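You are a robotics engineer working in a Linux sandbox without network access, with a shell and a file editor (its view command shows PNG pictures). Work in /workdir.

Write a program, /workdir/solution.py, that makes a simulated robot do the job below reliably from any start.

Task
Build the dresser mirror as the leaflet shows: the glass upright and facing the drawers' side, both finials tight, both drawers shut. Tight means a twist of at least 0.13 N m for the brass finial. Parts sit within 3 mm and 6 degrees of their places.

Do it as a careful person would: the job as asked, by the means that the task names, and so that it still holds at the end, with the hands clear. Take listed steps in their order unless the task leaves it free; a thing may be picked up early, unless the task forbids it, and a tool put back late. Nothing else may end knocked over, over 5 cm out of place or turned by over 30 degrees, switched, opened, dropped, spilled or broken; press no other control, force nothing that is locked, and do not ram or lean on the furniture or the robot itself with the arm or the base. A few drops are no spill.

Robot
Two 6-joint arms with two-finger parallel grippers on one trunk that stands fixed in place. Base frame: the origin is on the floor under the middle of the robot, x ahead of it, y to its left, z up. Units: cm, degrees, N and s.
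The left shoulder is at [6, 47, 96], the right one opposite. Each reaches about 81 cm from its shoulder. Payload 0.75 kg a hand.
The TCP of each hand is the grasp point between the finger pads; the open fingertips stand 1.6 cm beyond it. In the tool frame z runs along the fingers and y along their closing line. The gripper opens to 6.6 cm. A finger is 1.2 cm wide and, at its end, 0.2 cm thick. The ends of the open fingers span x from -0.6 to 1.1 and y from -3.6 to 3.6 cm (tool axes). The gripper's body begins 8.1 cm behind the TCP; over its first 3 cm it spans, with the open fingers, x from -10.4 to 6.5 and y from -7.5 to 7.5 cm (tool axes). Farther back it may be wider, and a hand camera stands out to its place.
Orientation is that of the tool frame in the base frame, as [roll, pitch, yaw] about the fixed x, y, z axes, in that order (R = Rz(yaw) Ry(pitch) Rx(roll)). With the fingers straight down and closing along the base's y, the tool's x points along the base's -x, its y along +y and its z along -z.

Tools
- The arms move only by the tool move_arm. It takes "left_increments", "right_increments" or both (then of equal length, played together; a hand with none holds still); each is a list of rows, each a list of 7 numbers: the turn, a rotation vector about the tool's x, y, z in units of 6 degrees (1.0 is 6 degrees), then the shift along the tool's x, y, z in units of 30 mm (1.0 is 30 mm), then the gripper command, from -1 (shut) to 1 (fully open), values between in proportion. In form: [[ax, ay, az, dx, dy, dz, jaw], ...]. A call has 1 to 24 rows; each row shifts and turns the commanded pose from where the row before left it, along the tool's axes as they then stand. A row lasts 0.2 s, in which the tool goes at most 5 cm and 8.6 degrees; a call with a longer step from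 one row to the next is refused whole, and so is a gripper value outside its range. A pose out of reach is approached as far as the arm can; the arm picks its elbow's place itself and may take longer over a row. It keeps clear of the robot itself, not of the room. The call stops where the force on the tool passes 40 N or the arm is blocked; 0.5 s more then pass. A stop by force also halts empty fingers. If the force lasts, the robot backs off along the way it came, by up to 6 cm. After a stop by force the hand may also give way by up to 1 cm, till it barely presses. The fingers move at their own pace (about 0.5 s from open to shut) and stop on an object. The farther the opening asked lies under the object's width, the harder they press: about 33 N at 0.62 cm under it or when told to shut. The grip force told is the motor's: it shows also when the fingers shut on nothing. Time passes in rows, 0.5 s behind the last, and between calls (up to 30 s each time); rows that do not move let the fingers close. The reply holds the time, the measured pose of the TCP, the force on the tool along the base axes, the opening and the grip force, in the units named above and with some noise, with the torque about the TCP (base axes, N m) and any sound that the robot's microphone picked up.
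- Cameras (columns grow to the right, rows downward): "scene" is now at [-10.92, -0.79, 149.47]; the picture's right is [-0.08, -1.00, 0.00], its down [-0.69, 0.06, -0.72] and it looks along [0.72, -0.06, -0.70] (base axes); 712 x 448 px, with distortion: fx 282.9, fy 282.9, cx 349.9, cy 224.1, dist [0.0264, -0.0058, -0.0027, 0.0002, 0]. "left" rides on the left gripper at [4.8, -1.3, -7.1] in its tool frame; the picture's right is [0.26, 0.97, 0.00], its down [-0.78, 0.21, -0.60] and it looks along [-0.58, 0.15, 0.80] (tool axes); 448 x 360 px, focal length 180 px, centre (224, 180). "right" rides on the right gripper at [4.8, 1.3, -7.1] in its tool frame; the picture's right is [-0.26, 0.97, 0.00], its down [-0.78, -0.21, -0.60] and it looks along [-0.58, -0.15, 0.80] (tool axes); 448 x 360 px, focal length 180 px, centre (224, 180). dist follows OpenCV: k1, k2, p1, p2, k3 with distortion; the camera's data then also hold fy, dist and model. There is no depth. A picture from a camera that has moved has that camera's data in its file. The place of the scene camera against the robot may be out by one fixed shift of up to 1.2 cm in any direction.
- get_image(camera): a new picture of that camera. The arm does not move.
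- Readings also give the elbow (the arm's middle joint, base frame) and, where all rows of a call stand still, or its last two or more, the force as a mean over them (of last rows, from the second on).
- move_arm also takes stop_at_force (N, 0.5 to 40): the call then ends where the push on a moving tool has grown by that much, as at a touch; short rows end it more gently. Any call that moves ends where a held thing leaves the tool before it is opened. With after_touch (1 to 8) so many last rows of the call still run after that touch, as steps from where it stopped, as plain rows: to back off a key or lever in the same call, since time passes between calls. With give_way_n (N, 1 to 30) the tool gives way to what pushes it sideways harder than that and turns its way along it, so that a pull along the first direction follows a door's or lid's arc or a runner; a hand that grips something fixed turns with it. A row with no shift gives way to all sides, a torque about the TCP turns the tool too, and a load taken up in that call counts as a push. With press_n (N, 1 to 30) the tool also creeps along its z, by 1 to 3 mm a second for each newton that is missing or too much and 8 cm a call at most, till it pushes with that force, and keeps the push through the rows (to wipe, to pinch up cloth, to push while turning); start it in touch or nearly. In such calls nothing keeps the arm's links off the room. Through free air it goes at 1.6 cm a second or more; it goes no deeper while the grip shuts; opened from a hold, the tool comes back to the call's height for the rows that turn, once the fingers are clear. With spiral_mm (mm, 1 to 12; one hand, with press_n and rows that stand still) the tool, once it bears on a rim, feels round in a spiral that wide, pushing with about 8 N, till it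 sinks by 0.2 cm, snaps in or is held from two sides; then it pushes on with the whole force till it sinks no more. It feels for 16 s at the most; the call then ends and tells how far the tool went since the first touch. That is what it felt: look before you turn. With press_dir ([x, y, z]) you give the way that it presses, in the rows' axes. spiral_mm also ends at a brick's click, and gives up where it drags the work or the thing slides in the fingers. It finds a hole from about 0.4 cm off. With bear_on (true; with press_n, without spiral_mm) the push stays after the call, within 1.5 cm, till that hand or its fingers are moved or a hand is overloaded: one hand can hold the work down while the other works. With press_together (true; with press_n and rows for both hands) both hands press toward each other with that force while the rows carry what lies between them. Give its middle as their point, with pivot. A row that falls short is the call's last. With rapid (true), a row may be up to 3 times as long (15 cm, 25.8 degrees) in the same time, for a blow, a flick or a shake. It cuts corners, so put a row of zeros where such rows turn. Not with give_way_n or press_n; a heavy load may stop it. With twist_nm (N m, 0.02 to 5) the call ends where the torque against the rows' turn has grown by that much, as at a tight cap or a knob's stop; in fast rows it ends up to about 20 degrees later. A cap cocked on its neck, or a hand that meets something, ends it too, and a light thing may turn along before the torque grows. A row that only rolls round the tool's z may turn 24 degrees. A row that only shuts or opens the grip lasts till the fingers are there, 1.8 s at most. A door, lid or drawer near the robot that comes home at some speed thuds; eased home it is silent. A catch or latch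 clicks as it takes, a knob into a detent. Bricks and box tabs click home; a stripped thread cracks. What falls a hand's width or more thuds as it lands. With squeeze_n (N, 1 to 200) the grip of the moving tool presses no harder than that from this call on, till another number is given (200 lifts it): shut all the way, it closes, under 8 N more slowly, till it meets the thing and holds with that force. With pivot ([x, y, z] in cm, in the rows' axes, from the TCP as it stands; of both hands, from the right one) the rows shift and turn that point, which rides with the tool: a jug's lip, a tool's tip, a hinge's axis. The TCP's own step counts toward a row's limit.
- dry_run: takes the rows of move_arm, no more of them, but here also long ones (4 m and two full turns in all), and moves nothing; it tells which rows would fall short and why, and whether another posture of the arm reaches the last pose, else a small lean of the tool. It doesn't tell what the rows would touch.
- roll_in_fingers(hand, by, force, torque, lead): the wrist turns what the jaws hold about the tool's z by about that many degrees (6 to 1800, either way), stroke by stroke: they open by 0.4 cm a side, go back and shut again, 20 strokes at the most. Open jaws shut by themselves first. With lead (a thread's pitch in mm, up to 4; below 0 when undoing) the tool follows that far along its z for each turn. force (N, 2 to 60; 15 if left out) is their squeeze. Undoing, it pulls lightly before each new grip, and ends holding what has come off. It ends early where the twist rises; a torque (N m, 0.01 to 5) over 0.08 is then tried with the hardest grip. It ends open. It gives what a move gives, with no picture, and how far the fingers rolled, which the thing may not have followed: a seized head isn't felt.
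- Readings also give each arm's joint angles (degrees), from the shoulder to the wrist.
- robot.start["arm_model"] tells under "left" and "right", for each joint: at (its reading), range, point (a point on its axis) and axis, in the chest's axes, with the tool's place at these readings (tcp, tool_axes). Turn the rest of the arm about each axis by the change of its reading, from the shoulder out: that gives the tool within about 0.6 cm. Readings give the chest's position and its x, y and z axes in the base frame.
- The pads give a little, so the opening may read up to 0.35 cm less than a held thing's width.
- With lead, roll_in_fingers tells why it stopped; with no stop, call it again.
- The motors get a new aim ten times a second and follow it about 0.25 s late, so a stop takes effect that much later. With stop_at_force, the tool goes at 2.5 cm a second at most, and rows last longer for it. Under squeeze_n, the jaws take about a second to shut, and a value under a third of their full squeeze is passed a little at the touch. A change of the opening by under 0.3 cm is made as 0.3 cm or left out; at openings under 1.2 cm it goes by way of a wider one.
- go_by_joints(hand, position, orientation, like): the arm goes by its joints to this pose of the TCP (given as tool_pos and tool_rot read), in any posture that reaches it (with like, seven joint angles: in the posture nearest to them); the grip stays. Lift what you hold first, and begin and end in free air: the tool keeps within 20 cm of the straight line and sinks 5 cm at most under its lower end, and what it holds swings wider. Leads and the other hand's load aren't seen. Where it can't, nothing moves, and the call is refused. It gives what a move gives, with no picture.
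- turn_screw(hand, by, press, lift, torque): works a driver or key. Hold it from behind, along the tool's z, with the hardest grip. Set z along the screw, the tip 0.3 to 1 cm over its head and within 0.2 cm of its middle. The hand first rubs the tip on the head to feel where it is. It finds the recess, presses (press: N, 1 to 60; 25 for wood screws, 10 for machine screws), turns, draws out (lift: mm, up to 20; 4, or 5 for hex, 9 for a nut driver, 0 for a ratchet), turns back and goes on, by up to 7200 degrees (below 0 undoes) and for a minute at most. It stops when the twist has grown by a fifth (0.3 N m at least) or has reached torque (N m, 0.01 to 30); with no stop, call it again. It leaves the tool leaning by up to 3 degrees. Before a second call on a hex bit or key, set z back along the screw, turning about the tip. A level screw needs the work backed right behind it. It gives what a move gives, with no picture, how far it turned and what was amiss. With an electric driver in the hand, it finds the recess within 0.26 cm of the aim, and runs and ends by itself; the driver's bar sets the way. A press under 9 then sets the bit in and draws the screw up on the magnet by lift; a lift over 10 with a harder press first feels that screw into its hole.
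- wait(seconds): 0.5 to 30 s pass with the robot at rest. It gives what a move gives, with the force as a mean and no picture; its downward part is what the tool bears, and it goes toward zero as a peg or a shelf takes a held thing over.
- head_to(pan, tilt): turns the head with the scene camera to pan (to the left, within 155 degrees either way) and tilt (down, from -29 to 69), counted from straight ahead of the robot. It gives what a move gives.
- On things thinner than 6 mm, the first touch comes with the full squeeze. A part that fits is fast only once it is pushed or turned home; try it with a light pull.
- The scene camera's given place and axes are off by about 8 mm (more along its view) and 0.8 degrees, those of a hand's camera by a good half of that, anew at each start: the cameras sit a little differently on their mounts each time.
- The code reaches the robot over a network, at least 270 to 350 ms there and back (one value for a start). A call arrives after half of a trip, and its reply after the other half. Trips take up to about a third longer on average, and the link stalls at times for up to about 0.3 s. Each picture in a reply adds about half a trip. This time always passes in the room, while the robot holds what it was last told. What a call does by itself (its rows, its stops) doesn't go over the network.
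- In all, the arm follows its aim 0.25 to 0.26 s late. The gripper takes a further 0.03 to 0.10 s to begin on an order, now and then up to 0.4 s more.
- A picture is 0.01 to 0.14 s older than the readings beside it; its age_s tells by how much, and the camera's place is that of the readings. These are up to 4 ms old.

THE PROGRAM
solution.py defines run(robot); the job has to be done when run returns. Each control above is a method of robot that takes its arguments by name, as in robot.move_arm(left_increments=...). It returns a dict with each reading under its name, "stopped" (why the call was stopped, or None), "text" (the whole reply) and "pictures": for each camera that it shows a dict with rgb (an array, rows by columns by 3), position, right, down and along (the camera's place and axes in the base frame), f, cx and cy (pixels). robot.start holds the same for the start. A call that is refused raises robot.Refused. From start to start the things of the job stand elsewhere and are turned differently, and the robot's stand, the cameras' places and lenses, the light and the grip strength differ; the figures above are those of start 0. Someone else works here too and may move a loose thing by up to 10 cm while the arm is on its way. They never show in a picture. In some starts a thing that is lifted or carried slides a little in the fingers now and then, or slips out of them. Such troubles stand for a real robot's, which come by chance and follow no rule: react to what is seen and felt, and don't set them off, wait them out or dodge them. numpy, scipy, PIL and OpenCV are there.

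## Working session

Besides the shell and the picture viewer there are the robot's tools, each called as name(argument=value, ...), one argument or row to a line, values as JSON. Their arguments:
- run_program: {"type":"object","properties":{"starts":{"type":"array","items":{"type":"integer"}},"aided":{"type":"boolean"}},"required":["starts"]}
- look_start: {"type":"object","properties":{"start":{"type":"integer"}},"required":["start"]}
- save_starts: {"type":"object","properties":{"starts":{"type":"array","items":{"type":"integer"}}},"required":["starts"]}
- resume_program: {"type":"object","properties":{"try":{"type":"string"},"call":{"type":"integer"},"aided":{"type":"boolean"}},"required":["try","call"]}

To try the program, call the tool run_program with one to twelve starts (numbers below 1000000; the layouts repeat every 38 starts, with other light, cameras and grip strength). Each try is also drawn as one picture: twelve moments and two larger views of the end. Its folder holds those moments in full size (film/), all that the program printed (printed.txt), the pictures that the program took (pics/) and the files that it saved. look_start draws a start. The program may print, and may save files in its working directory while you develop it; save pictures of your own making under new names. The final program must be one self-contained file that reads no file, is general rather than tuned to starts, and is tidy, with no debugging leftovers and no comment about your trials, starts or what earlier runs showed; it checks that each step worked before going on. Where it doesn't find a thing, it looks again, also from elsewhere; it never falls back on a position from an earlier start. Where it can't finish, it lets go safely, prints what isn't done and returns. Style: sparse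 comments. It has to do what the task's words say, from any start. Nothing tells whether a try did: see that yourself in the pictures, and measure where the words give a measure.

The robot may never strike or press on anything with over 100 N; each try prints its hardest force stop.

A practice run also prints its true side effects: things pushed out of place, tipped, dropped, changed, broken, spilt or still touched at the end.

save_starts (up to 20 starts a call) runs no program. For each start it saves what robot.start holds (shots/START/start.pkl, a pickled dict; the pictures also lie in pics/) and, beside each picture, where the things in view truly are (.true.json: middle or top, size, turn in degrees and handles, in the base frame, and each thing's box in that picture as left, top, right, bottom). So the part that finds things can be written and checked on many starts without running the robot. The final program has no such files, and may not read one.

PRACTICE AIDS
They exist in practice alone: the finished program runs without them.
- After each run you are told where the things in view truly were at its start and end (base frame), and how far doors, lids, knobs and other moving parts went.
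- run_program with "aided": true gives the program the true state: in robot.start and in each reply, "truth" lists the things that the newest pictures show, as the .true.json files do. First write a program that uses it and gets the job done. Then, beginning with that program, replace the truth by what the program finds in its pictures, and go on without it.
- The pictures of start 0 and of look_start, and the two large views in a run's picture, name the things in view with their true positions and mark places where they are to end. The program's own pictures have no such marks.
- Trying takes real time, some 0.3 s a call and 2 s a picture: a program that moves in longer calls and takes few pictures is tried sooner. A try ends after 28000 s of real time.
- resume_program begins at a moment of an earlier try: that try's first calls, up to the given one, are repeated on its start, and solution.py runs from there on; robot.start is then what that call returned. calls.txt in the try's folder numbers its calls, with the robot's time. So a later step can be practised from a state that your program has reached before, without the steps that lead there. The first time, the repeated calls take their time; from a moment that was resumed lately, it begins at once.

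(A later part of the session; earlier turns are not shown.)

```bash
cd /workdir/dev/src; cat m_skills.py n_plinth.py
```

```text
# ---------------------------------------------------------------- looking, taking and laying down

SURVEY_SPOTS = [((-17, -1), (19, -1)), ((-22, 9), (24, -9)), ((-3, 0), (30, 8)), ((-35, -5), (42, -5))]


class Handler(World):
    def go(self, arm, q):
        arm.follow(arm.paced(route(arm, q, self.obstacles(arm))))
        arm.adrift = np.abs(q - arm.angles()).max() > 1.5 * DEG

    def has_room(self, arm, T):
        """Whether the arm reaches a tool pose with room round its links and the hand's body."""
        q = inverse(arm.side, T)
        if np.isnan(q).any() or (q < LOWER).any() or (q > UPPER).any():
            return False
        poses, halves = arm_boxes(arm.side, q, 0)
        return clearance((poses[-6:], halves[-6:]), self.obstacles(arm)) > -0.4

    def angles_for(self, arm, T):
        if not self.has_room(arm, T):
            raise Trouble(f"the {arm.name} arm lacks reach or room")
        return inverse(arm.side, T)

    def go_to_pose(self, arm, T):
        self.go(arm, self.angles_for(arm, T))

    def withdraw(self, arm):
        if travel(arm.angles(), REST) > 6:
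            self.go(arm, REST)

    def approach(self, arm, T, direction, stroke=1.6, gain=0.8):
        q = self.angles_for(arm, T)
        arm.approach(q, direction, stroke)
        arm.learn(q, gain)

    def look(self, arm=None):
        """Takes a picture in and marks the parts that it does not bear out."""
        for hand in self.arms:
            if hand.held and not hand.holds():
                raise Trouble(f"the {hand.held.kind} has slipped from the fingers")
            if hand.held:
                self.unsettle(hand.held, 0.1)
        picture = self.shoot(arm)
        picture.support = self.absorb(picture)
        for part, support in picture.support.items():
            if support.amount > 25 and not 0.45 < support.share < 0.65:
                part.doubted = support.share < 0.5
        return picture

    def sits_well(self, arm):
        """Looks whether the held part lies between the pads about as planned."""
        part, grasp = arm.held, arm.grasp
        support = self.look(arm).support[part]
        off = apply(part.mean @ grasp.tool, grasp.pinch) - grasp.pinch
        say('  sits', np.round(off, 2), support)
        return support.share > 0.55 and (part.kind != "finial" or norm(off) < 0.7)

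    def watch(self, arm, points, distance, slope=65, unlike=()):
        """Brings an empty hand's camera to bear on the points."""
        arm.jaw = FULL_OPENING
        self.go(arm, viewpoint(arm, np.array(points), distance, self.obstacles(arm), slope, unlike))

    def nearest_arm(self, point):
        return self.arms[int(point[1] < 0)]

    def find_board(self):
        """Finds the board by the head's camera, and sets the hands' cameras by it and the large parts."""
        for arm in self.arms:
            self.fit(self.shoot(arm), list(arm.fingers.values()))
            self.withdraw(arm)
        for pan, tilt in ((0, 46), (20, 46), (-20, 46), (0, 35), (0, 58)):
            self.call("head_to", pan=pan, tilt=tilt)
            picture = self.shoot()
            if find_board(self, picture):
                break
        else:
            raise Trouble("the project board is not in sight")
        self.leaflet = None
        self.leaflet = find_leaflet(self, picture)
        large = {p: p.seen for p in self.parts if not p.known and p.kind not in ("drawer", "finial")}
        for part in large:
            find(self, part, [picture])
        for arm, spot in zip(self.arms, SURVEY_SPOTS[0]):
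            self.watch(arm, self.patch(*spot), 27, 75)
            self.look(arm)
        for part, seen in large.items():
            part.known, part.seen = False, seen

    def patch(self, x, y):
        return apply(self.board.pose(), [(x + a, y + b, 2) for a in (-8, 8) for b in (-6, 6)])

    def survey(self):
        """Finds all parts that are not known: first round where they were last, then from new places each round."""
        last = [apply(inv(self.board.pose()), p.middle())[:2] for p in self.parts if p.seen and not p.known]
        for spots in [(spot, spot) for spot in last] + SURVEY_SPOTS:
            missing = [p for p in self.parts if not p.known]
            if not missing:
                return
            viewers = []
            for arm, spot in zip(self.arms, spots):
                points = self.patch(*spot)
                if spots[0] is spots[1] and arm is not self.nearest_arm(points.mean(0)):
                    self.withdraw(arm)
                else:
                    viewers.append((arm, points))
            for arm, points in viewers:
                self.watch(arm, points, 27, 75)
            pictures = [self.look()] + [self.look(arm) for arm, _ in viewers]
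            for share, part in itertools.product((0.84, 0.68), missing):
                if not part.known:
                    find(self, part, pictures, share=share)

    def confirm(self, arm, part):
        """Makes sure by the hand's camera that a part still lies as planned."""
        before, middle = part.pose(), part.middle()
        picture = self.look(arm)
        if picture.support[part].share < 0.58 and not part.fitted:
            find(self, part, [picture], middle)
        turned = gap(before, part.pose())[3:]
        if not part.known or norm(part.middle() - middle) > 1.5 or norm(turned) > 20 * DEG:
            raise Trouble(f"the {part.kind} is not where it was")

    def examine(self, part):
        """Seeks a part anew from near by; how a finial lies cannot be told from afar."""
        arm = self.nearest_arm(part.middle())
        self.withdraw(self.other(arm))
        self.watch(arm, part.landmarks(), 13, 65)
        self.unsettle(part, 3)
        if not find(self, part, [self.look(arm)], part.middle()):
            raise Trouble(f"the {part.kind} is not where it was")

    def reach_for(self, arm, part, grasp, stand_off, near):
        """Brings the open fingers round the part, checking by sight on the way."""
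        def tool(back):
            return part.pose() @ grasp.pick @ shift(z=-back)

        def error(back):
            return apply(inv(tool(back)) @ arm.pose(), grasp.pinch) - grasp.pinch

        tolerance = np.array([0.12 if part is self.plinth else 0.25, (grasp.opening - grasp.width) / 8, 0.35])
        self.withdraw(self.other(arm))
        arm.jaw = grasp.opening
        easy = np.isfinite(strain(inverse(arm.side, tool(stand_off)))) and self.has_room(arm, tool(stand_off))
        self.go_to_pose(arm, tool(stand_off if easy else near))
        self.confirm(arm, part)
        for attempt in range(5):
            self.approach(arm, tool(near), tool(0)[:3, 2], gain=2 / (attempt + 2.3))
            if not attempt:
                self.confirm(arm, part)
            if norm(error(near) / tolerance) < 1:
                break
        say('  near', np.round(error(near), 2))
        arm.follow(arm.line(tool(0), 0.5, start=tool(near)), keep_lead=True)
        say('  reached', np.round(error(0), 2))
        if part is self.plinth:
            # A finger that stands on the mortise's rim is rubbed across until it drops in.
            for a, b in ((0, -0.45), (-0.45, 0.45)):
                if error(0)[2] < -0.25:
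                    arm.follow(arm.line(tool(0) @ shift(b), 0.15, start=tool(0) @ shift(a)))
                    say('  rubbed', np.round(error(0), 2))
        elif norm(error(0) / (0.35, 2 * tolerance[1], 0.35)) > 1:
            arm.learn(inverse(arm.side, tool(0)), 0.8)
            self.approach(arm, tool(0), tool(0)[:3, 2], 2.5)

    def take(self, arm, part, g):
        grasp = nth(GRASPS[part.kind], g)
        stand_off, near = (3.2, 1.3) if part is self.plinth else (STAND_OFF, 2.2)
        attempt = self.arms.index(arm), g
        part.failures[attempt] += 1
        self.reach_for(arm, part, grasp, stand_off, near)
        arm.set_jaw(0)
        lean = norm(gap(grasp.tool, grasp.pick)[3:])
        if not -0.6 < arm.opening - grasp.width < 0.3 + 3 * lean or arm.opening < 0.12:
            self.let_go(arm, grasp.opening, near)
            self.unsettle(part, 1)
            part.doubted = part is not self.plinth
            raise Trouble(f"the fingers missed the {part.kind}")
        part.failures[attempt] -= 1
        # The pads square the part up and centre it between them.
        actual, closing = inv(part.pose()) @ arm.pose(), grasp.tool[:3, 1]
        pinch = apply(actual, grasp.pinch)
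        pinch -= closing * ((pinch - apply(grasp.tool, grasp.pinch)) @ closing)
        swing = np.cross(actual[:3, 1], closing)
        at_pinch = pose(rot(swing / np.sinc(norm(swing) / math.pi)) @ actual[:3, :3], pinch)
        part.reset(arm.joints, shift(*grasp.pinch) @ inv(at_pinch), spread6((0.15, 0.06, 0.15), (1.5, 2.5, 1.2)), at_pinch)
        arm.held, arm.grasp, part.fitted = part, grasp, False

    def let_go(self, arm, opening, back=STAND_OFF):
        arm.held = None
        arm.set_jaw(opening)
        for way in (back, back / 2):
            T = arm.pose() @ shift(z=-way)
            if np.isfinite(inverse(arm.side, T)).all():
                return arm.follow(arm.line(T))

    def come_to_rest(self, part, doubt=FLAT):
        """Takes the part to lie flat below where it is."""
        T, rests = inv(self.board.pose()) @ part.pose(), RESTS[part.kind]
        rest = rests[(rests[:, 2, :3] @ T[2, :3]).argmax()]
        middle, R = apply(T, part.centre), T[:3, :3] @ rest[:3, :3].T
        height = 0 if part is self.plinth else level(self, part, middle)
        T = ground_poses(np.array([*middle[:2], height, math.atan2(R[1, 0] - R[0, 1], R[0, 0] + R[1, 1])])) @ rest
        part.reset(self.board, T, doubt, inv(T) @ shift(*apply(T, part.centre)))

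    def lay_down(self, arm, T):
        part, on_board = arm.held, inv(self.board.pose()) @ T

        def tool(height):
            return shift(z=height) @ self.board.pose() @ on_board @ inv(part.mean)

        self.go_to_pose(arm, tool(LIFT))
        self.look(arm)
        self.approach(arm, tool(0.7), -Z)
        arm.follow(arm.line(tool(-0.05), 0.2, start=tool(0.7)), keep_lead=True)
        if not arm.holds():
            raise Trouble(f"the {part.kind} has slipped from the fingers")
        self.come_to_rest(part)
        self.let_go(arm, arm.grasp.opening)
        self.look(arm)

    def put_away(self, arm):
        """Lays the held part down at the nearest spot that suits the grasp."""
        part, opening = arm.held, np.array([arm.grasp.opening])
        for count in (300, 1500):
            spots = free_spots(self, part, count=count)
            costs = grasp_costs(arm, inv(part.mean)[None], opening, lowered(spots), self.obstacles(but=[part]))[:, 0]
            if np.isfinite(costs).any():
                return self.lay_down(arm, spots[(costs + np.linalg.norm(spots[:, :3, 3] - part.middle(), axis=1) / 25).argmin()])
        raise Trouble(f"there is no room to lay the {part.kind} down")

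    def set_down(self, arm):
        """Last resort: lowers the held part until it meets something, and lets go there."""
        part, start = arm.held, arm.pose()
        drops = np.arange(0.5, 40, 0.5)
        room = clearance(moved(shifts(np.outer(drops, -Z)) @ part.pose(), part.boxes), self.obstacles(but=[part]))
        with contextlib.suppress(Trouble):
            arm.follow(arm.line(shift(z=-drops[np.argmax(room < 0)]) @ start, 0.5))
        self.come_to_rest(part, ASKEW)
        part.doubted = True
        self.let_go(arm, arm.grasp.opening)

    def lift(self, arm):
        """Raises the held part; a mirror that binds between its blocks is rocked free. Returns whether it rose."""
        picked = last = arm.pose()
        if arm.held is not self.mirror:
            arm.follow(arm.line(shift(z=LIFT) @ picked))
            return True
        sway, height = np.zeros(3), LIFT / 2
        for _ in range(8):
            goal = shift(*sway + height * Z) @ picked
            arm.follow(arm.line(goal, 0.3, start=last))
            last, lag = goal, picked[:3, 3] + height * Z - arm.pose()[:3, 3]
            say('  lag', height, np.round(lag, 2))
            if lag[2] > 0.7:
                across = self.mirror.pose()[:3, 1]
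                sway = np.clip(-1.25 * sway, -1.3, 1.3) if sway.any() else 0.7 * across * np.sign(lag @ across)
            elif height < LIFT:
                height += LIFT / 4
            else:
                return True
        return False

    def bring(self, part, ways, keep_off=()):
        """Picks a part up, with a change of grasp if need be; returns the arm and the way that it can go."""
        if part.kind == "finial" and not part.examined:
            self.examine(part)
        for _ in range(4):
            arm, g, T, target = plan_carry(self, part, ways, keep_off)
            part.turn_over(T)
            self.take(arm, part, g)
            picked = arm.pose()
            if not (self.lift(arm) and self.sits_well(arm)):
                arm.follow(arm.line(shift(z=0.2) @ picked, 0.6))
                self.come_to_rest(part, ASKEW)
                part.doubted = True
                part.failures[self.arms.index(arm), g] += 1
                self.let_go(arm, arm.grasp.opening)
                raise Trouble(f"the {part.kind} does not come up well in the fingers")
            if isinstance(target, int):
                return arm, target
            self.lay_down(arm, target)
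            if keep_off:
                return None
        raise Trouble(f"the {part.kind} cannot be taken the right way")


# ---------------------------------------------------------------- sliding the plinth within reach of both arms

SMALL = ("rail", "drawer", "finial")


def plinth_state(world):
    T = inv(world.board.pose()) @ world.plinth.pose()
    return np.array([T[0, 3], T[1, 3], 0, heading(T[:3, 0])])


def plinth_hull(world, states):
    """The plinth's box at these states, raised so that the board does not count as in its way."""
    return moved(world.board.pose() @ ground_poses(states), boxes([-11.2, 11.2, -5.2, 5.2, 0.4, PLINTH_TOP]))


def fixtures_and_their_parts(world):
    """Boxes that the plinth has to go round."""
    stay = [p for p in world.known() if p.kind in ("mirror", "upright") and not p.fitted]
    poses, halves = world.board.hull()
    return joined([(poses[1:], halves[1:])] + [p.hull() for p in stay])


def awkwardness(world, states):
    """Grows with the reach to the uprights, and as the drawers' side turns away, leaves the board or is too near."""
    poses = ground_poses(states)
    tops = apply(world.board.pose() @ poses, [(-MORTISE_X, MORTISE_Y, 0), (MORTISE_X, MORTISE_Y, 0)])
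    reach = np.linalg.norm(tops[..., :2] - SHOULDER[:2] * [(1, 1), (1, -1)], axis=-1).max(-1)
    overhang = -16 - apply(poses, [(-11.2, -5.2, 0), (11.2, -5.2, 0)])[..., 1].min(-1)
    return (np.maximum(reach, 51.5) + (wrap(states[..., 3]) / (12 * DEG)) ** 2 + 0.3 * np.maximum(overhang + 0.5, 0) ** 2
            + 0.8 * np.maximum(39.5 - tops[..., 0].min(-1), 0))


def work_spot(world):
    states = np.array([(x, y, 0, a * DEG) for x in np.arange(-15, 25, 0.5) for y in np.arange(-13, 2, 0.5)
                       for a in range(-12, 13, 4)])
    room = clearance(plinth_hull(world, states), fixtures_and_their_parts(world))
    states = states[room > 1.3]
    return states[(awkwardness(world, states) + 0.01 * states[:, 1] - 0.1 * room[room > 1.3]).argmin()]


def plan_slide(world, goal):
    """A way of the plinth's states to goal, the loose parts that lie in it, and an arm and grasp for its first stretch."""
    start, hard, rng = plinth_state(world), fixtures_and_their_parts(world), world.rng
    loose = [p for p in world.parts if p.known and p.kind in SMALL]
    tight, options = clearance(plinth_hull(world, start), hard), []
    turning = wrap(goal[3] - start[3])
    for n in range(300):
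        end = np.array([*goal[:3], start[3] + turning - 2 * math.pi * np.sign(turning) * (n % 2) * (abs(turning) > 2)])
        vias = start + np.sort(rng.random((2, 4)), axis=0) * (end - start) + rng.normal(0, (2.5, 2.5, 0, 0), (2, 4))
        corners = [start, *vias[:min(n // 2, 1 + (n > 100))], end]
        steps = [norm((b - a) * (1, 1, 0, 12)) for a, b in zip(corners, corners[1:])]
        way = np.vstack([np.linspace(a, b, math.ceil(d), endpoint=False)
                         for a, b, d in zip(corners, corners[1:], steps)] + [end])
        hull = plinth_hull(world, way)
        if clearance(hull, hard, 1.2).min() >= min(tight - 0.1, 1.1) and np.abs(way[:, 1]).max() < 13.5:
            hit = [p for p in loose if clearance(hull, p.hull(), 1.5).min() < 1.3]
            options.append((sum(steps) + 2 * len(steps) + 25 * len(hit), way, hit))
    grasps, fixed, plans = GRASPS["plinth"], world.obstacles(but=[world.plinth] + loose), []
    for cost, way, hit in sorted(options, key=lambda o: o[0])[:12]:
        poses = world.board.pose() @ ground_poses(way)
        tools = poses[:, None] @ grasps.tool
        q = np.array([inverse(arm.side, tools) for arm in world.arms])
        costs = strain(q) + np.array([strain(inverse(arm.side, tools @ shift(z=-3))) for arm in world.arms])
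        costs[:, 1:][np.abs(np.diff(q, axis=1)).max(-1) > 1] = np.inf
        for a, arm in enumerate(world.arms):
            ok = np.isfinite(costs[a])
            if ok.any():
                room = clearance(arm_boxes(arm.side, q[a][ok], np.broadcast_to(grasps.opening, ok.shape)[ok]), fixed, 1)
                costs[a][ok] += np.where(room > 0.7, 0, np.inf)
        stretches, first = [], 0
        while first < len(way) - 1:
            worst = np.maximum.accumulate(costs[:, first:], axis=1)
            count = np.isfinite(worst).sum(1)
            if count.max() < 2:
                break
            merit = count - 3 * np.where(np.isfinite(worst), worst, 0).max(1) - 3 * (grasps.cost + world.plinth.failures)
            a, g = np.unravel_index(np.where(count >= count.max() - 3 * (first + count.max() < len(way)), merit, -1e9).argmax(), merit.shape)
            stretches.append((world.arms[a], g, poses[first:first + max(count[a, g], 2)]))
            first += len(stretches[-1][2]) - 1
        else:
            plans.append((cost + 15 * len(stretches), way, hit, stretches))
    if not plans:
        raise Trouble("the plinth cannot be slid within reach")
    return min(plans, key=lambda p: p[0])[1:]
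```

```bash
cd /workdir/dev/src; cat p_build.py
```

```text
# ---------------------------------------------------------------- the job

STUD_TOP = UPRIGHT_LENGTH + STUD
SEATS = {
    "upright": [shift(s * MORTISE_X, MORTISE_Y, PLINTH_TOP) @ turn(Z, (s > 0) * math.pi) for s in (1, -1)],
    "mirror": [shift(0, MORTISE_Y, PLINTH_TOP + GROOVE_END + 0.26 - PIN_Z)],
    "rail": [shift(0, MORTISE_Y, PLINTH_TOP + UPRIGHT_LENGTH)],
    "finial": [shift(s * MORTISE_X, MORTISE_Y, PLINTH_TOP + UPRIGHT_LENGTH + RAIL_BASE) for s in (1, -1)],
    "drawer": [shift(s * DRAWER_X, PLINTH_FRONT, DRAWER_Z) for s in (1, -1)],
}
# Offsets from the seat along the plinth's axes: where a part is first looked at, lined up, and let go.
APPROACHES = {"upright": [(0, 0, 5), (0, 0, 2.5), (0, 0, 0)],
              "mirror": [(0, -3.2, 8.9), (0, 0, 8.5), (0, 0, 0)],
              "rail": [(0, 0, 4.0), (0, 0, 2.85), (0, 0, 0)],
              "finial": [(0, 0, 2.8), (0, 0, 1.75), (0, 0, 0)],
              "drawer": [(0, -10.5, 1.5), (0, -9.35, 0.09), (0, -3.9, 0.08)]}
# The points of a part that have to meet their counterparts.
MATING = {"upright": [(0, 0, -TENON)], "mirror": [(s * 8.0, 0, PIN_Z) for s in BOTH], "finial": [(0, 0, 0)],
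          "rail": [(s * MORTISE_X, 0, 0) for s in BOTH], "drawer": [(0, DRAWER_LENGTH, 1.5)]}


# entry: how far from its seat a part first meets the others; beyond: how far the hand aims past the seat
Fitting = collections.namedtuple("Fitting", "direction tolerance entry beyond seated")
FITS = {"upright": Fitting(-Z, 0.13, TENON, 0.8, 0.25), "mirror": Fitting(-Z, 0.12, 7.78, 0.2, 0.6),
        "rail": Fitting(-Z, 0.09, STUD, 0.3, 0.25), "finial": Fitting(-Z, 0.07, STUD - RAIL_BASE, 0.0, 1.0),
        "drawer": Fitting(Y, 0.12, DRAWER_LENGTH, 0, 0.2)}
# Distance and slope from which the other hand watches.
VIEWS = {"upright": (15, 30), "mirror": (19, 35), "rail": (19, 30), "finial": (13, 15), "drawer": (15, 45)}
STROKE, TIGHT, FRAME_DOWN, FINIAL_DOWN = 320 * DEG, 0.17, 0.18, 0.35
ORDER, MOST_STEPS = ("upright", "mirror", "rail", "finial", "drawer"), 20


def ways_to(part, plinth, seats):
    return np.array([plinth @ shifts(APPROACHES[part.kind]) @ T for seat in seats for T in alike(part, seat)])


class Builder(Handler):
    def place_plinth(self):
        for _ in range(10):
            goal = work_spot(self)
            if awkwardness(self, plinth_state(self)) < awkwardness(self, goal) + 1.2 + 0.4 * self.plinth.attempts:
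                return
            way, hit, stretches = plan_slide(self, goal)
            say('slide', plinth_state(self), goal, [p.kind for p in hit], [(a.name, g, len(p)) for a, g, p in stretches])
            final = self.board.pose() @ ground_poses(goal)
            poses, halves = plinth_hull(self, way)
            keep_off = [(poses[:, 0], np.tile(halves + 1, (len(way), 1))), moved(final, boxes([-15, 15, -22, 13, 0, 5]))]
            hit += [p for p in self.parts if p.kind in SMALL and p.known and p not in hit
                    and clearance(p.hull(), moved(final, boxes([-13.5, 13.5, -19, 12, 0, 5]))) < 0.5]
            for part in hit:
                self.bring(part, ways_to(part, final, SEATS[part.kind]), keep_off)
            if not hit:
                self.slide(*stretches[0])
        raise Trouble("the plinth does not come within reach")

    def slide(self, arm, g, poses):
        """Drags the plinth by the wall of a mortise."""
        plinth = self.plinth
        self.take(arm, plinth, g)
        plinth.attempts += 1
        start = arm.pose()
        path = inverse(arm.side, shift(z=-0.1) @ poses @ inv(poses[0]) @ start)
        if np.isnan(path).any():
            raise Trouble("the plinth cannot be dragged that far")
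        for piece in np.array_split(path, math.ceil(len(path) / 9)):
            arm.follow(arm.paced(np.vstack([arm.angles(), piece]), 1.0, 4.0))
            self.unsettle(plinth, 1)
            self.look(arm)
        # The plinth trails the hand, so the hand goes on by what is missing.
        missing = np.clip(gap(plinth.pose(), poses[-1]), -spread6((1, 1, 0), (0, 0, 5)), spread6((1, 1, 0), (0, 0, 5)))
        beyond = inverse(arm.side, nudged(plinth.pose(), missing) @ inv(plinth.pose()) @ forward(arm.side, path[-1]))
        if np.isfinite(beyond).all():
            arm.follow(arm.paced([path[-1], beyond], 0.5, 2))
        self.come_to_rest(plinth)
        self.let_go(arm, arm.grasp.opening, 3.0)
        self.look(arm)
        self.look()

    def seat_of(self, part):
        """Where the part belongs, given how the uprights really stand."""
        P = self.plinth.pose()
        T = P @ part.seat
        if part.kind in ("upright", "drawer"):
            return T
        top = (0, 0, UPRIGHT_LENGTH if part.kind == "mirror" else STUD_TOP)
        planned, real = np.moveaxis([(apply(P @ u.seat, top), apply(u.pose(), top)) for u in self.of_kind("upright")], 1, 0)
        if part.kind == "finial":
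            return shift(*(real - planned)[np.linalg.norm(planned - T[:3, 3], axis=1).argmin()] * (1, 1, 0)) @ T
        skewed = wrap(heading(real[1] - real[0]) - heading(planned[1] - planned[0]))
        return nudged(T, np.array([*(real - planned).mean(0)[:2], 0, 0, 0, skewed]))

    def misfit(self, part):
        """How far each mating point is from its place, along the plinth's axes."""
        points = MATING[part.kind]
        return (apply(part.pose(), points) - apply(self.seat_of(part), points)) @ self.plinth.pose()[:3, :3]

    def tool_at(self, arm, offset, tilt=np.zeros(3)):
        """The hand's pose for the held part at an offset from its seat, tilted about its first mating point."""
        R, seat = self.plinth.pose()[:3, :3], self.seat_of(arm.held)
        pivot = shift(*apply(seat, MATING[arm.held.kind][0]))
        return pose(rot(R @ tilt), R @ offset + pivot[:3, 3]) @ inv(pivot) @ seat @ inv(arm.held.mean)

    def look_twice(self, arm):
        self.look(arm)
        self.look(self.other(arm))
        if self.plinth.doubted:
            raise Trouble("the plinth is not where it was")

    def watch_joint(self, arm, gazes):
        """Brings the other hand's camera to bear on the held part's mating points, from a new direction."""
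        part, helper = arm.held, self.other(arm)
        lined_up = shift(*self.plinth.pose()[:3, :3] @ APPROACHES[part.kind][1]) @ self.seat_of(part)
        points = apply(lined_up, MATING[part.kind])
        # The holding hand's own camera tells least across its closing line.
        blind = heading(arm.pose()[:3, 1]) + math.pi / 2
        self.watch(helper, [*points, *(points - Z)], *VIEWS[part.kind], [(blind, 4)] + [(g, 2) for g in gazes[-1:]])
        gazes.append(heading(points.mean(0) - helper.camera.pose()[:3, 3]))
        say('  gaze off blind', round(abs(wrap(2 * (gazes[-1] - blind))) / 2 / DEG))
        self.look(helper)

    def present(self, part):
        """Brings a part to the start of its way in; returns the arm."""
        taken = [p.seat[0, 3] for p in self.of_kind(part.kind) if p.fitted and p is not part]
        seats = [T for T in SEATS[part.kind] if all(abs(T[0, 3] - x) > 1 for x in taken)]
        if part.kind == "upright" and part.attempts < 3:
            seats = seats[-1:]
        arm, k = self.bring(part, ways_to(part, self.plinth.pose(), seats))
        part.seat = [T for seat in seats for T in alike(part, seat)][k]
        self.go_to_pose(arm, self.tool_at(arm, APPROACHES[part.kind][0]))
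        if not self.sits_well(arm):
            raise Trouble(f"the {part.kind} has shifted in the fingers")
        return arm

    def line_up(self, arm, offset, tilt, tolerance):
        """Brings the held part to an offset from its seat, until both cameras agree that it is there."""
        part = arm.held
        direction = self.plinth.pose()[:3, :3] @ FITS[part.kind].direction
        for attempt in range(7):
            self.approach(arm, self.tool_at(arm, offset, tilt), direction, gain=2 / (attempt + 2.5))
            if not attempt:
                self.look_twice(arm)
            say('  lined', np.round(self.misfit(part) - offset, 2).tolist())
            if np.linalg.norm((self.misfit(part) - offset) / tolerance, axis=1).max() < 0.8 + 0.1 * attempt:
                return

    def advance(self, arm, tools, cm, keep_lead=False):
        """Moves the held part where it may touch, and looks where it has got to."""
        for start, end in zip(tools, tools[1:]):
            arm.follow(arm.line(end, cm, 1.5, start), keep_lead and start is tools[0])
            say('  felt', np.round(self.misfit(arm.held), 2).tolist())
        self.unsettle(self.plinth, 0.2)
        self.unsettle(arm.held, 0.5)
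        self.look(self.other(arm))
        self.look(arm)
        say('  misfit', np.round(self.misfit(arm.held), 2).tolist())

    def corner_first(self, arm, attempt):
        """Offsets and tilts by which one corner of a tenon or drawer dips into its opening and slides to the corner."""
        fit, lined_up = FITS[arm.held.kind], np.array(APPROACHES[arm.held.kind][1])
        inward, ahead = fit.direction, -lined_up @ fit.direction - fit.entry
        outward = (arm.pose()[:3, 3] - SHOULDER * (1, arm.side, 1)) @ self.plinth.pose()[:3, :3]
        corners = np.array(list(itertools.product(BOTH, BOTH))) @ np.eye(3)[inward == 0]
        ways = [[(lined_up + along * corner + (ahead + depth) * inward, np.cross(corner, inward) * degrees * DEG)
                 for along, depth, degrees in ((-0.25, -ahead, 5), (-0.25, 0.25, 5), (0.3, 0.5, 5), (0.15, 0.9, 0))]
                for corner in corners[np.argsort(-corners @ outward)]]
        ways = [way for way in ways if all(self.has_room(arm, self.tool_at(arm, *stop)) for stop in way)]
        return ways[attempt // 2 % len(ways)] if ways else None

    def enter(self, arm):
        """Starts the held part into its place; returns the offset that it has reached."""
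        part, fit, gazes = arm.held, FITS[arm.held.kind], []
        lined_up, direction = np.array(APPROACHES[part.kind][1]), fit.direction
        for attempt, wander in enumerate([(0, 0), (0, 0), (0, 0), (0, 1), (0, -1), (1, 0), (-1, 0)]):
            if attempt:
                arm.follow(arm.line(self.tool_at(arm, lined_up - direction)))
            for fitted in self.parts:
                if fitted.fitted:
                    self.unsettle(fitted, 0.3)
            if attempt < 3 or attempt == 5:
                self.watch_joint(arm, gazes)
            if part.kind == "mirror" and not attempt:
                self.approach(arm, self.tool_at(arm, (0, -2.4, 8.7)), -Z)
                self.look_twice(arm)
            start = lined_up + 1.2 * fit.tolerance * (wander @ np.eye(3)[direction == 0])
            straight = [(start, np.zeros(3)), (start + direction * (0.7 - start @ direction - fit.entry), np.zeros(3))]
            way = part.kind in ("upright", "drawer") and self.corner_first(arm, attempt) or straight
            self.line_up(arm, *way[0], np.where(direction == 0, fit.tolerance, 0.3))
            checkpoint(self, 'lined')
            self.advance(arm, [self.tool_at(arm, *stop) for stop in way], 0.25, keep_lead=True)
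            if (-self.misfit(part) @ direction).max() < fit.entry - 0.3:
                return self.misfit(part).mean(0)
        raise Trouble(f"the {part.kind} does not go into its place")

    def draw_out(self, arm):
        """Takes the held part straight back if it is some way into its place."""
        fit, offset = FITS[arm.held.kind], self.misfit(arm.held).mean(0)
        out = -offset @ fit.direction
        if norm(np.cross(offset, fit.direction)) < 1.5 and out < fit.entry + 1.5:
            back = self.plinth.pose()[:3, :3] @ fit.direction * (out - fit.entry - 1.5)
            arm.follow(arm.line(shift(*back) @ arm.pose(), 0.5))

    def jostled(self, scale=0.3):
        """Allows for a touch of the plinth and of what is fitted to it."""
        self.unsettle(self.plinth, scale)
        for part in self.parts:
            if part.fitted:
                self.unsettle(part, 1)

    def release(self, arm):
        """Lets go of a part that sits in its place, and looks how it stays."""
        part = arm.held
        part.attach(self.plinth)
        part.fitted = True
        self.jostled()
        self.let_go(arm, arm.grasp.opening)
        self.look_twice(arm)
        say('  released', deg6(gap(part.seat, part.mean)))

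    def lower_into_place(self, part):
        """Upright, mirror, rail and finial: lines the part up, presses it down and lets go."""
        arm, fit = self.present(part), FITS[part.kind]
        reached = self.enter(arm)
        for extra in (0, 0.5, 1):
            end = reached * (1, 1, 0) - Z * (fit.beyond + extra)
            self.advance(arm, [self.tool_at(arm, reached), self.tool_at(arm, end)], 0.4)
            reached = self.misfit(part).mean(0)
            if self.misfit(part)[:, 2].max() < fit.seated:
                return self.release(arm)
        raise Trouble(f"the {part.kind} does not go all the way down")

    def wound_up(self, arm, part):
        """The grasp on a finial from above and on the wrist's axis, rolled back for a full stroke."""
        grasp, foot = nth(GRASPS["finial"], 0), pose(None, part.pose()[:3, 3])
        toward, pick = unit(np.cross(Z, SHOULDER * (1, arm.side, 1) - foot[:3, 3])), grasp.pick @ shift(PAD_X)
        leaning = np.array([foot @ turn(toward, lean * DEG) for lean in range(8)])
        q = inverse(arm.side, shift(z=2.2) @ leaning @ pick)
        k = (strain(q * (1, 1, 1, 1, 1, 0)) + 0.4 * np.arange(8)).argmin()
        if np.isnan(q[k]).any():
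            raise Trouble("the finial is out of reach from above")
        return grasp._replace(pick=inv(part.pose()) @ leaning[k] @ turn(Z, STROKE / 2 - arm.side * q[k, 5]) @ pick)

    def stroke(self, arm, part, trying):
        """One turn of the wrist with a finial, or a short slow one to try it; returns whether it withstood the twist."""
        grasp = nth(GRASPS["finial"], 0)
        rolled, firm = arm.screw(*((45 * DEG, 4 * DEG) if trying else (STROKE, 15 * DEG)), TIGHT)
        gripped = abs(arm.opening - grasp.width) < 0.3
        if firm and gripped:
            arm.bear_down(0.9)
            say('  bore', arm.pose()[:3, 3], DEV['reply'][arm.name+'_contact_force'])
        arm.wind_back(-rolled, grasp.opening)
        part.mean = part.mean @ shift(z=-PITCH * gripped * rolled / (2 * math.pi))
        return firm and gripped

    def tighten(self, part):
        """Screws a finial down, stroke by stroke, until it twice withstands the twist, and looks that it sits."""
        arm, grasp, firm, doubts = self.nearest_arm(part.middle()), nth(GRASPS["finial"], 0), 0, 0
        self.reach_for(arm, part, self.wound_up(arm, part), STAND_OFF, 2.2)
        for _ in range(14):
            firm = firm + 1 if self.stroke(arm, part, firm > 0) else 0
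            self.jostled(1)
            self.look(arm)
            doubts = doubts + 1 if part.doubted else 0
            say('  finial', np.round(self.misfit(part), 2))
            if firm >= 2 or doubts >= 2:
                break
            for _ in range(3):
                goal = part.pose() @ self.wound_up(arm, part).pick
                self.approach(arm, goal, -Z, gain=0.6)
                if norm(gap(arm.pose(), goal)[:3] / (0.15, 0.15, 0.3)) < 1:
                    break
        self.let_go(arm, grasp.opening, 3.0)
        self.look_over(arm)
        for push in (1.5, 2.2):
            if self.misfit(self.rail)[:, 2].max() > FRAME_DOWN or DEV.pop('force_press', 0):
                self.look_over(self.press_frame(push))
        if firm < 2 or part.doubted or self.misfit(part)[0, 2] > FINIAL_DOWN:
            raise Trouble("the finial does not screw down")

    def look_over(self, arm):
        """Looks at the whole piece, allowing that the hand may have pulled the frame up by a finial."""
        fitted = [p for p in self.parts if p.fitted]
        self.withdraw(self.other(arm))
        self.watch(arm, [p.middle() for p in fitted + [self.plinth]], 28, 25)
        self.jostled()
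        for part in fitted:
            if part.kind != "drawer":
                part.loosen(spread6((0, 0, 0.2), (0, 0.5 * (part is self.rail), 0)))
        self.look(arm)
        say('  over', ' '.join(p.kind[:3] + str(np.round(self.misfit(p)[:, 2], 2)) for p in fitted))

    def press_frame(self, cm):
        """Pinches the crest and pushes the frame down into its mortises; returns the arm."""
        grasps = GRASPS["rail"]
        arm, g = self.handiest(self.rail, grasps.pick, grasps.opening, grasps.cost + 1 + grasps.tool[:, 2, 2],
                               lowered(self.rail.pose()[None])[0])
        self.reach_for(arm, self.rail, nth(grasps, g), STAND_OFF, 2.2)
        arm.set_jaw(0)
        start = arm.pose()
        arm.follow(np.vstack([arm.line(shift(z=-cm) @ start, 0.3), arm.line(shift(z=-0.5) @ start)]))
        self.let_go(arm, grasps.opening[g])
        return arm

    def handiest(self, part, tools, openings, extra, way):
        """The arm and the number of the tool pose on a fitted part that suit a way best."""
        fixed = self.obstacles(but=[part])
        costs = np.array([grasp_costs(arm, tools, openings, way[None], fixed)[0] for arm in self.arms]) + extra
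        if not np.isfinite(costs).any():
            raise Trouble(f"no hand can push on the {part.kind}")
        a, g = np.unravel_index(costs.argmin(), costs.shape)
        say('push', part.kind, a, g, costs.min())
        return self.arms[a], g

    def put_in(self, part):
        """Slides a drawer in as far as the fingers let it go."""
        arm = self.present(part)
        reached = self.enter(arm)
        self.advance(arm, [self.tool_at(arm, reached), self.tool_at(arm, APPROACHES["drawer"][2])], 0.6)
        if self.misfit(part)[0, 1] < -4.9:
            raise Trouble("the drawer sticks")
        self.release(arm)

    def push_home(self, part):
        """Pushes a drawer until the gap behind its front is seen to be closed."""
        way = self.plinth.pose() @ shifts(np.outer((self.misfit(part)[0, 1] - 2.5, 0), Y)) @ part.seat
        arm, g = self.handiest(part, PUSHES, np.full(len(PUSHES), PUSH_OPENING), 0.2 * np.arange(len(PUSHES)), way)

        def tool(y):
            return self.plinth.pose() @ shift(y=y) @ part.seat @ PUSHES[g]

        self.withdraw(self.other(arm))
        arm.jaw = PUSH_OPENING
        self.go_to_pose(arm, way[0] @ PUSHES[g])
        self.confirm(arm, part)
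        for beyond in (0.5, 0.8, 1.2):
            start = tool(self.misfit(part)[0, 1] - 0.8)
            self.approach(arm, start, self.plinth.pose()[:3, 1])
            arm.follow(arm.line(tool(beyond), 0.3, start=start), keep_lead=True)
            reached = min(gap(tool(0), arm.pose())[:3] @ self.plinth.pose()[:3, 1], 0)
            say('  pushed', deg6(gap(tool(0), arm.pose())))
            arm.follow(arm.line(tool(reached - 3)))
            part.reset(self.plinth, shift(y=reached - 0.1) @ part.seat, spread6((0.1, 0.3, 0.06), 0.7))
            self.unsettle(self.plinth, 1)
            self.look(arm)
            say('  shut', deg6(gap(part.seat, part.mean)))
            if self.misfit(part)[0, 1] > -0.15 and not part.doubted:
                return
        raise Trouble("the drawer does not shut")

    def inspect(self, part):
        """Looks at a fitted part from up to three sides, until a picture bears it out."""
        arm, gazes = self.nearest_arm(part.middle()), []
        self.withdraw(self.other(arm))
        for _ in range(3):
            self.unsettle(part, 1)
            self.watch(arm, part.landmarks(), 20, 35, gazes)
            gazes.append((heading(part.middle() - arm.camera.pose()[:3, 3]), 3))
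            support = self.look(arm).support[part]
            say('  inspect', part.kind, support)
            part.doubted = support.amount < 15 or support.share < 0.58
            if not part.doubted:
                return

    def empty(self, arm):
        part = arm.held
        if part is self.plinth or part and not arm.holds():
            self.come_to_rest(part, 3 * FLAT)
            part.doubted = True
            self.let_go(arm, arm.grasp.opening, 3.0)
        elif part:
            try:
                if part.seat is not None:
                    self.draw_out(arm)
                self.put_away(arm)
            except Trouble:
                if arm.holds():
                    self.set_down(arm)
                self.empty(arm)

    def regain(self, afresh):
        """After trouble: empties the hands and finds what is in doubt."""
        for arm in self.arms:
            self.empty(arm)
        if afresh:
            self.start_afresh()
        if not self.board.known:
            self.find_board()
        for part in self.parts:
            if part.doubted and part.fitted:
                self.inspect(part)
            if part.doubted:
                part.known = part.fitted = part.done = False
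        self.survey()

    def start_afresh(self):
        """Drops what is known of the arms' errors and the loose parts, since a wrong belief may be in the way."""
        for arm in self.arms:
            arm.joints.loosen(0.5)
        self.head.loosen(spread6(0.5, 0.5))
        self.board.known = False
        for part in self.parts:
            part.failures = np.minimum(part.failures, 2)
            if not part.fitted and (part is not self.plinth or not any(p.fitted for p in self.parts)):
                part.known = False

    def check(self):
        """Looks the finished piece over from both sides, and takes back what is not right."""
        for arm in self.arms:
            self.look_over(arm)
        for part in self.parts[1:]:
            off = gap(part.seat, part.mean)
            say('  final', part.kind, deg6(off), part.doubted)
            flawed = {"drawer": off[1] < -0.25, "finial": off[2] > FINIAL_DOWN, "mirror": abs(off[3]) > 5 * DEG}
            part.done = not (part.doubted or flawed.get(part.kind))

    def step(self):
        """Does the next thing on the leaflet."""
        left = [p for p in self.parts[1:] if not p.done]
        part = min(left, key=lambda p: (ORDER.index(p.kind), not p.fitted, p.attempts, p.middle()[0]))
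        part.attempts += 1
        for needed in (self.plinth, part):
            if not needed.known:
                raise Trouble(f"the {needed.kind} is not in sight")
        if not any(p.fitted for p in self.parts):
            self.place_plinth()
        if part.kind == "drawer":
            if not part.fitted:
                self.put_in(part)
            self.push_home(part)
        else:
            if not part.fitted:
                self.lower_into_place(part)
            if part.kind == "finial":
                self.tighten(part)
        part.done = True
        if len(left) == 1:
            self.check()

    def unfinished(self):
        return [p.kind for p in self.parts[1:] if not p.done]


def run(robot):
    builder, setbacks = Builder(robot), (Trouble, robot.Refused, ValueError, np.linalg.LinAlgError)
    in_a_row = 0
    for _ in range(MOST_STEPS):
        try:
            builder.regain(afresh=in_a_row % 3 == 2)
            checkpoint(builder, 'step')
            builder.step()
            in_a_row = 0
        except setbacks as setback:
            in_a_row += 1
            say('TROUBLE', setback if isinstance(setback, Trouble) else traceback.format_exc())
            print(f"Trying again: {setback}.")
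        if not builder.unfinished():
            break
    for action, arm in itertools.product((builder.empty, builder.withdraw), builder.arms):
        with contextlib.suppress(*setbacks):
            action(arm)
    print("Not done: " + ", ".join(builder.unfinished()) if builder.unfinished() else "The dresser mirror is built.")
```

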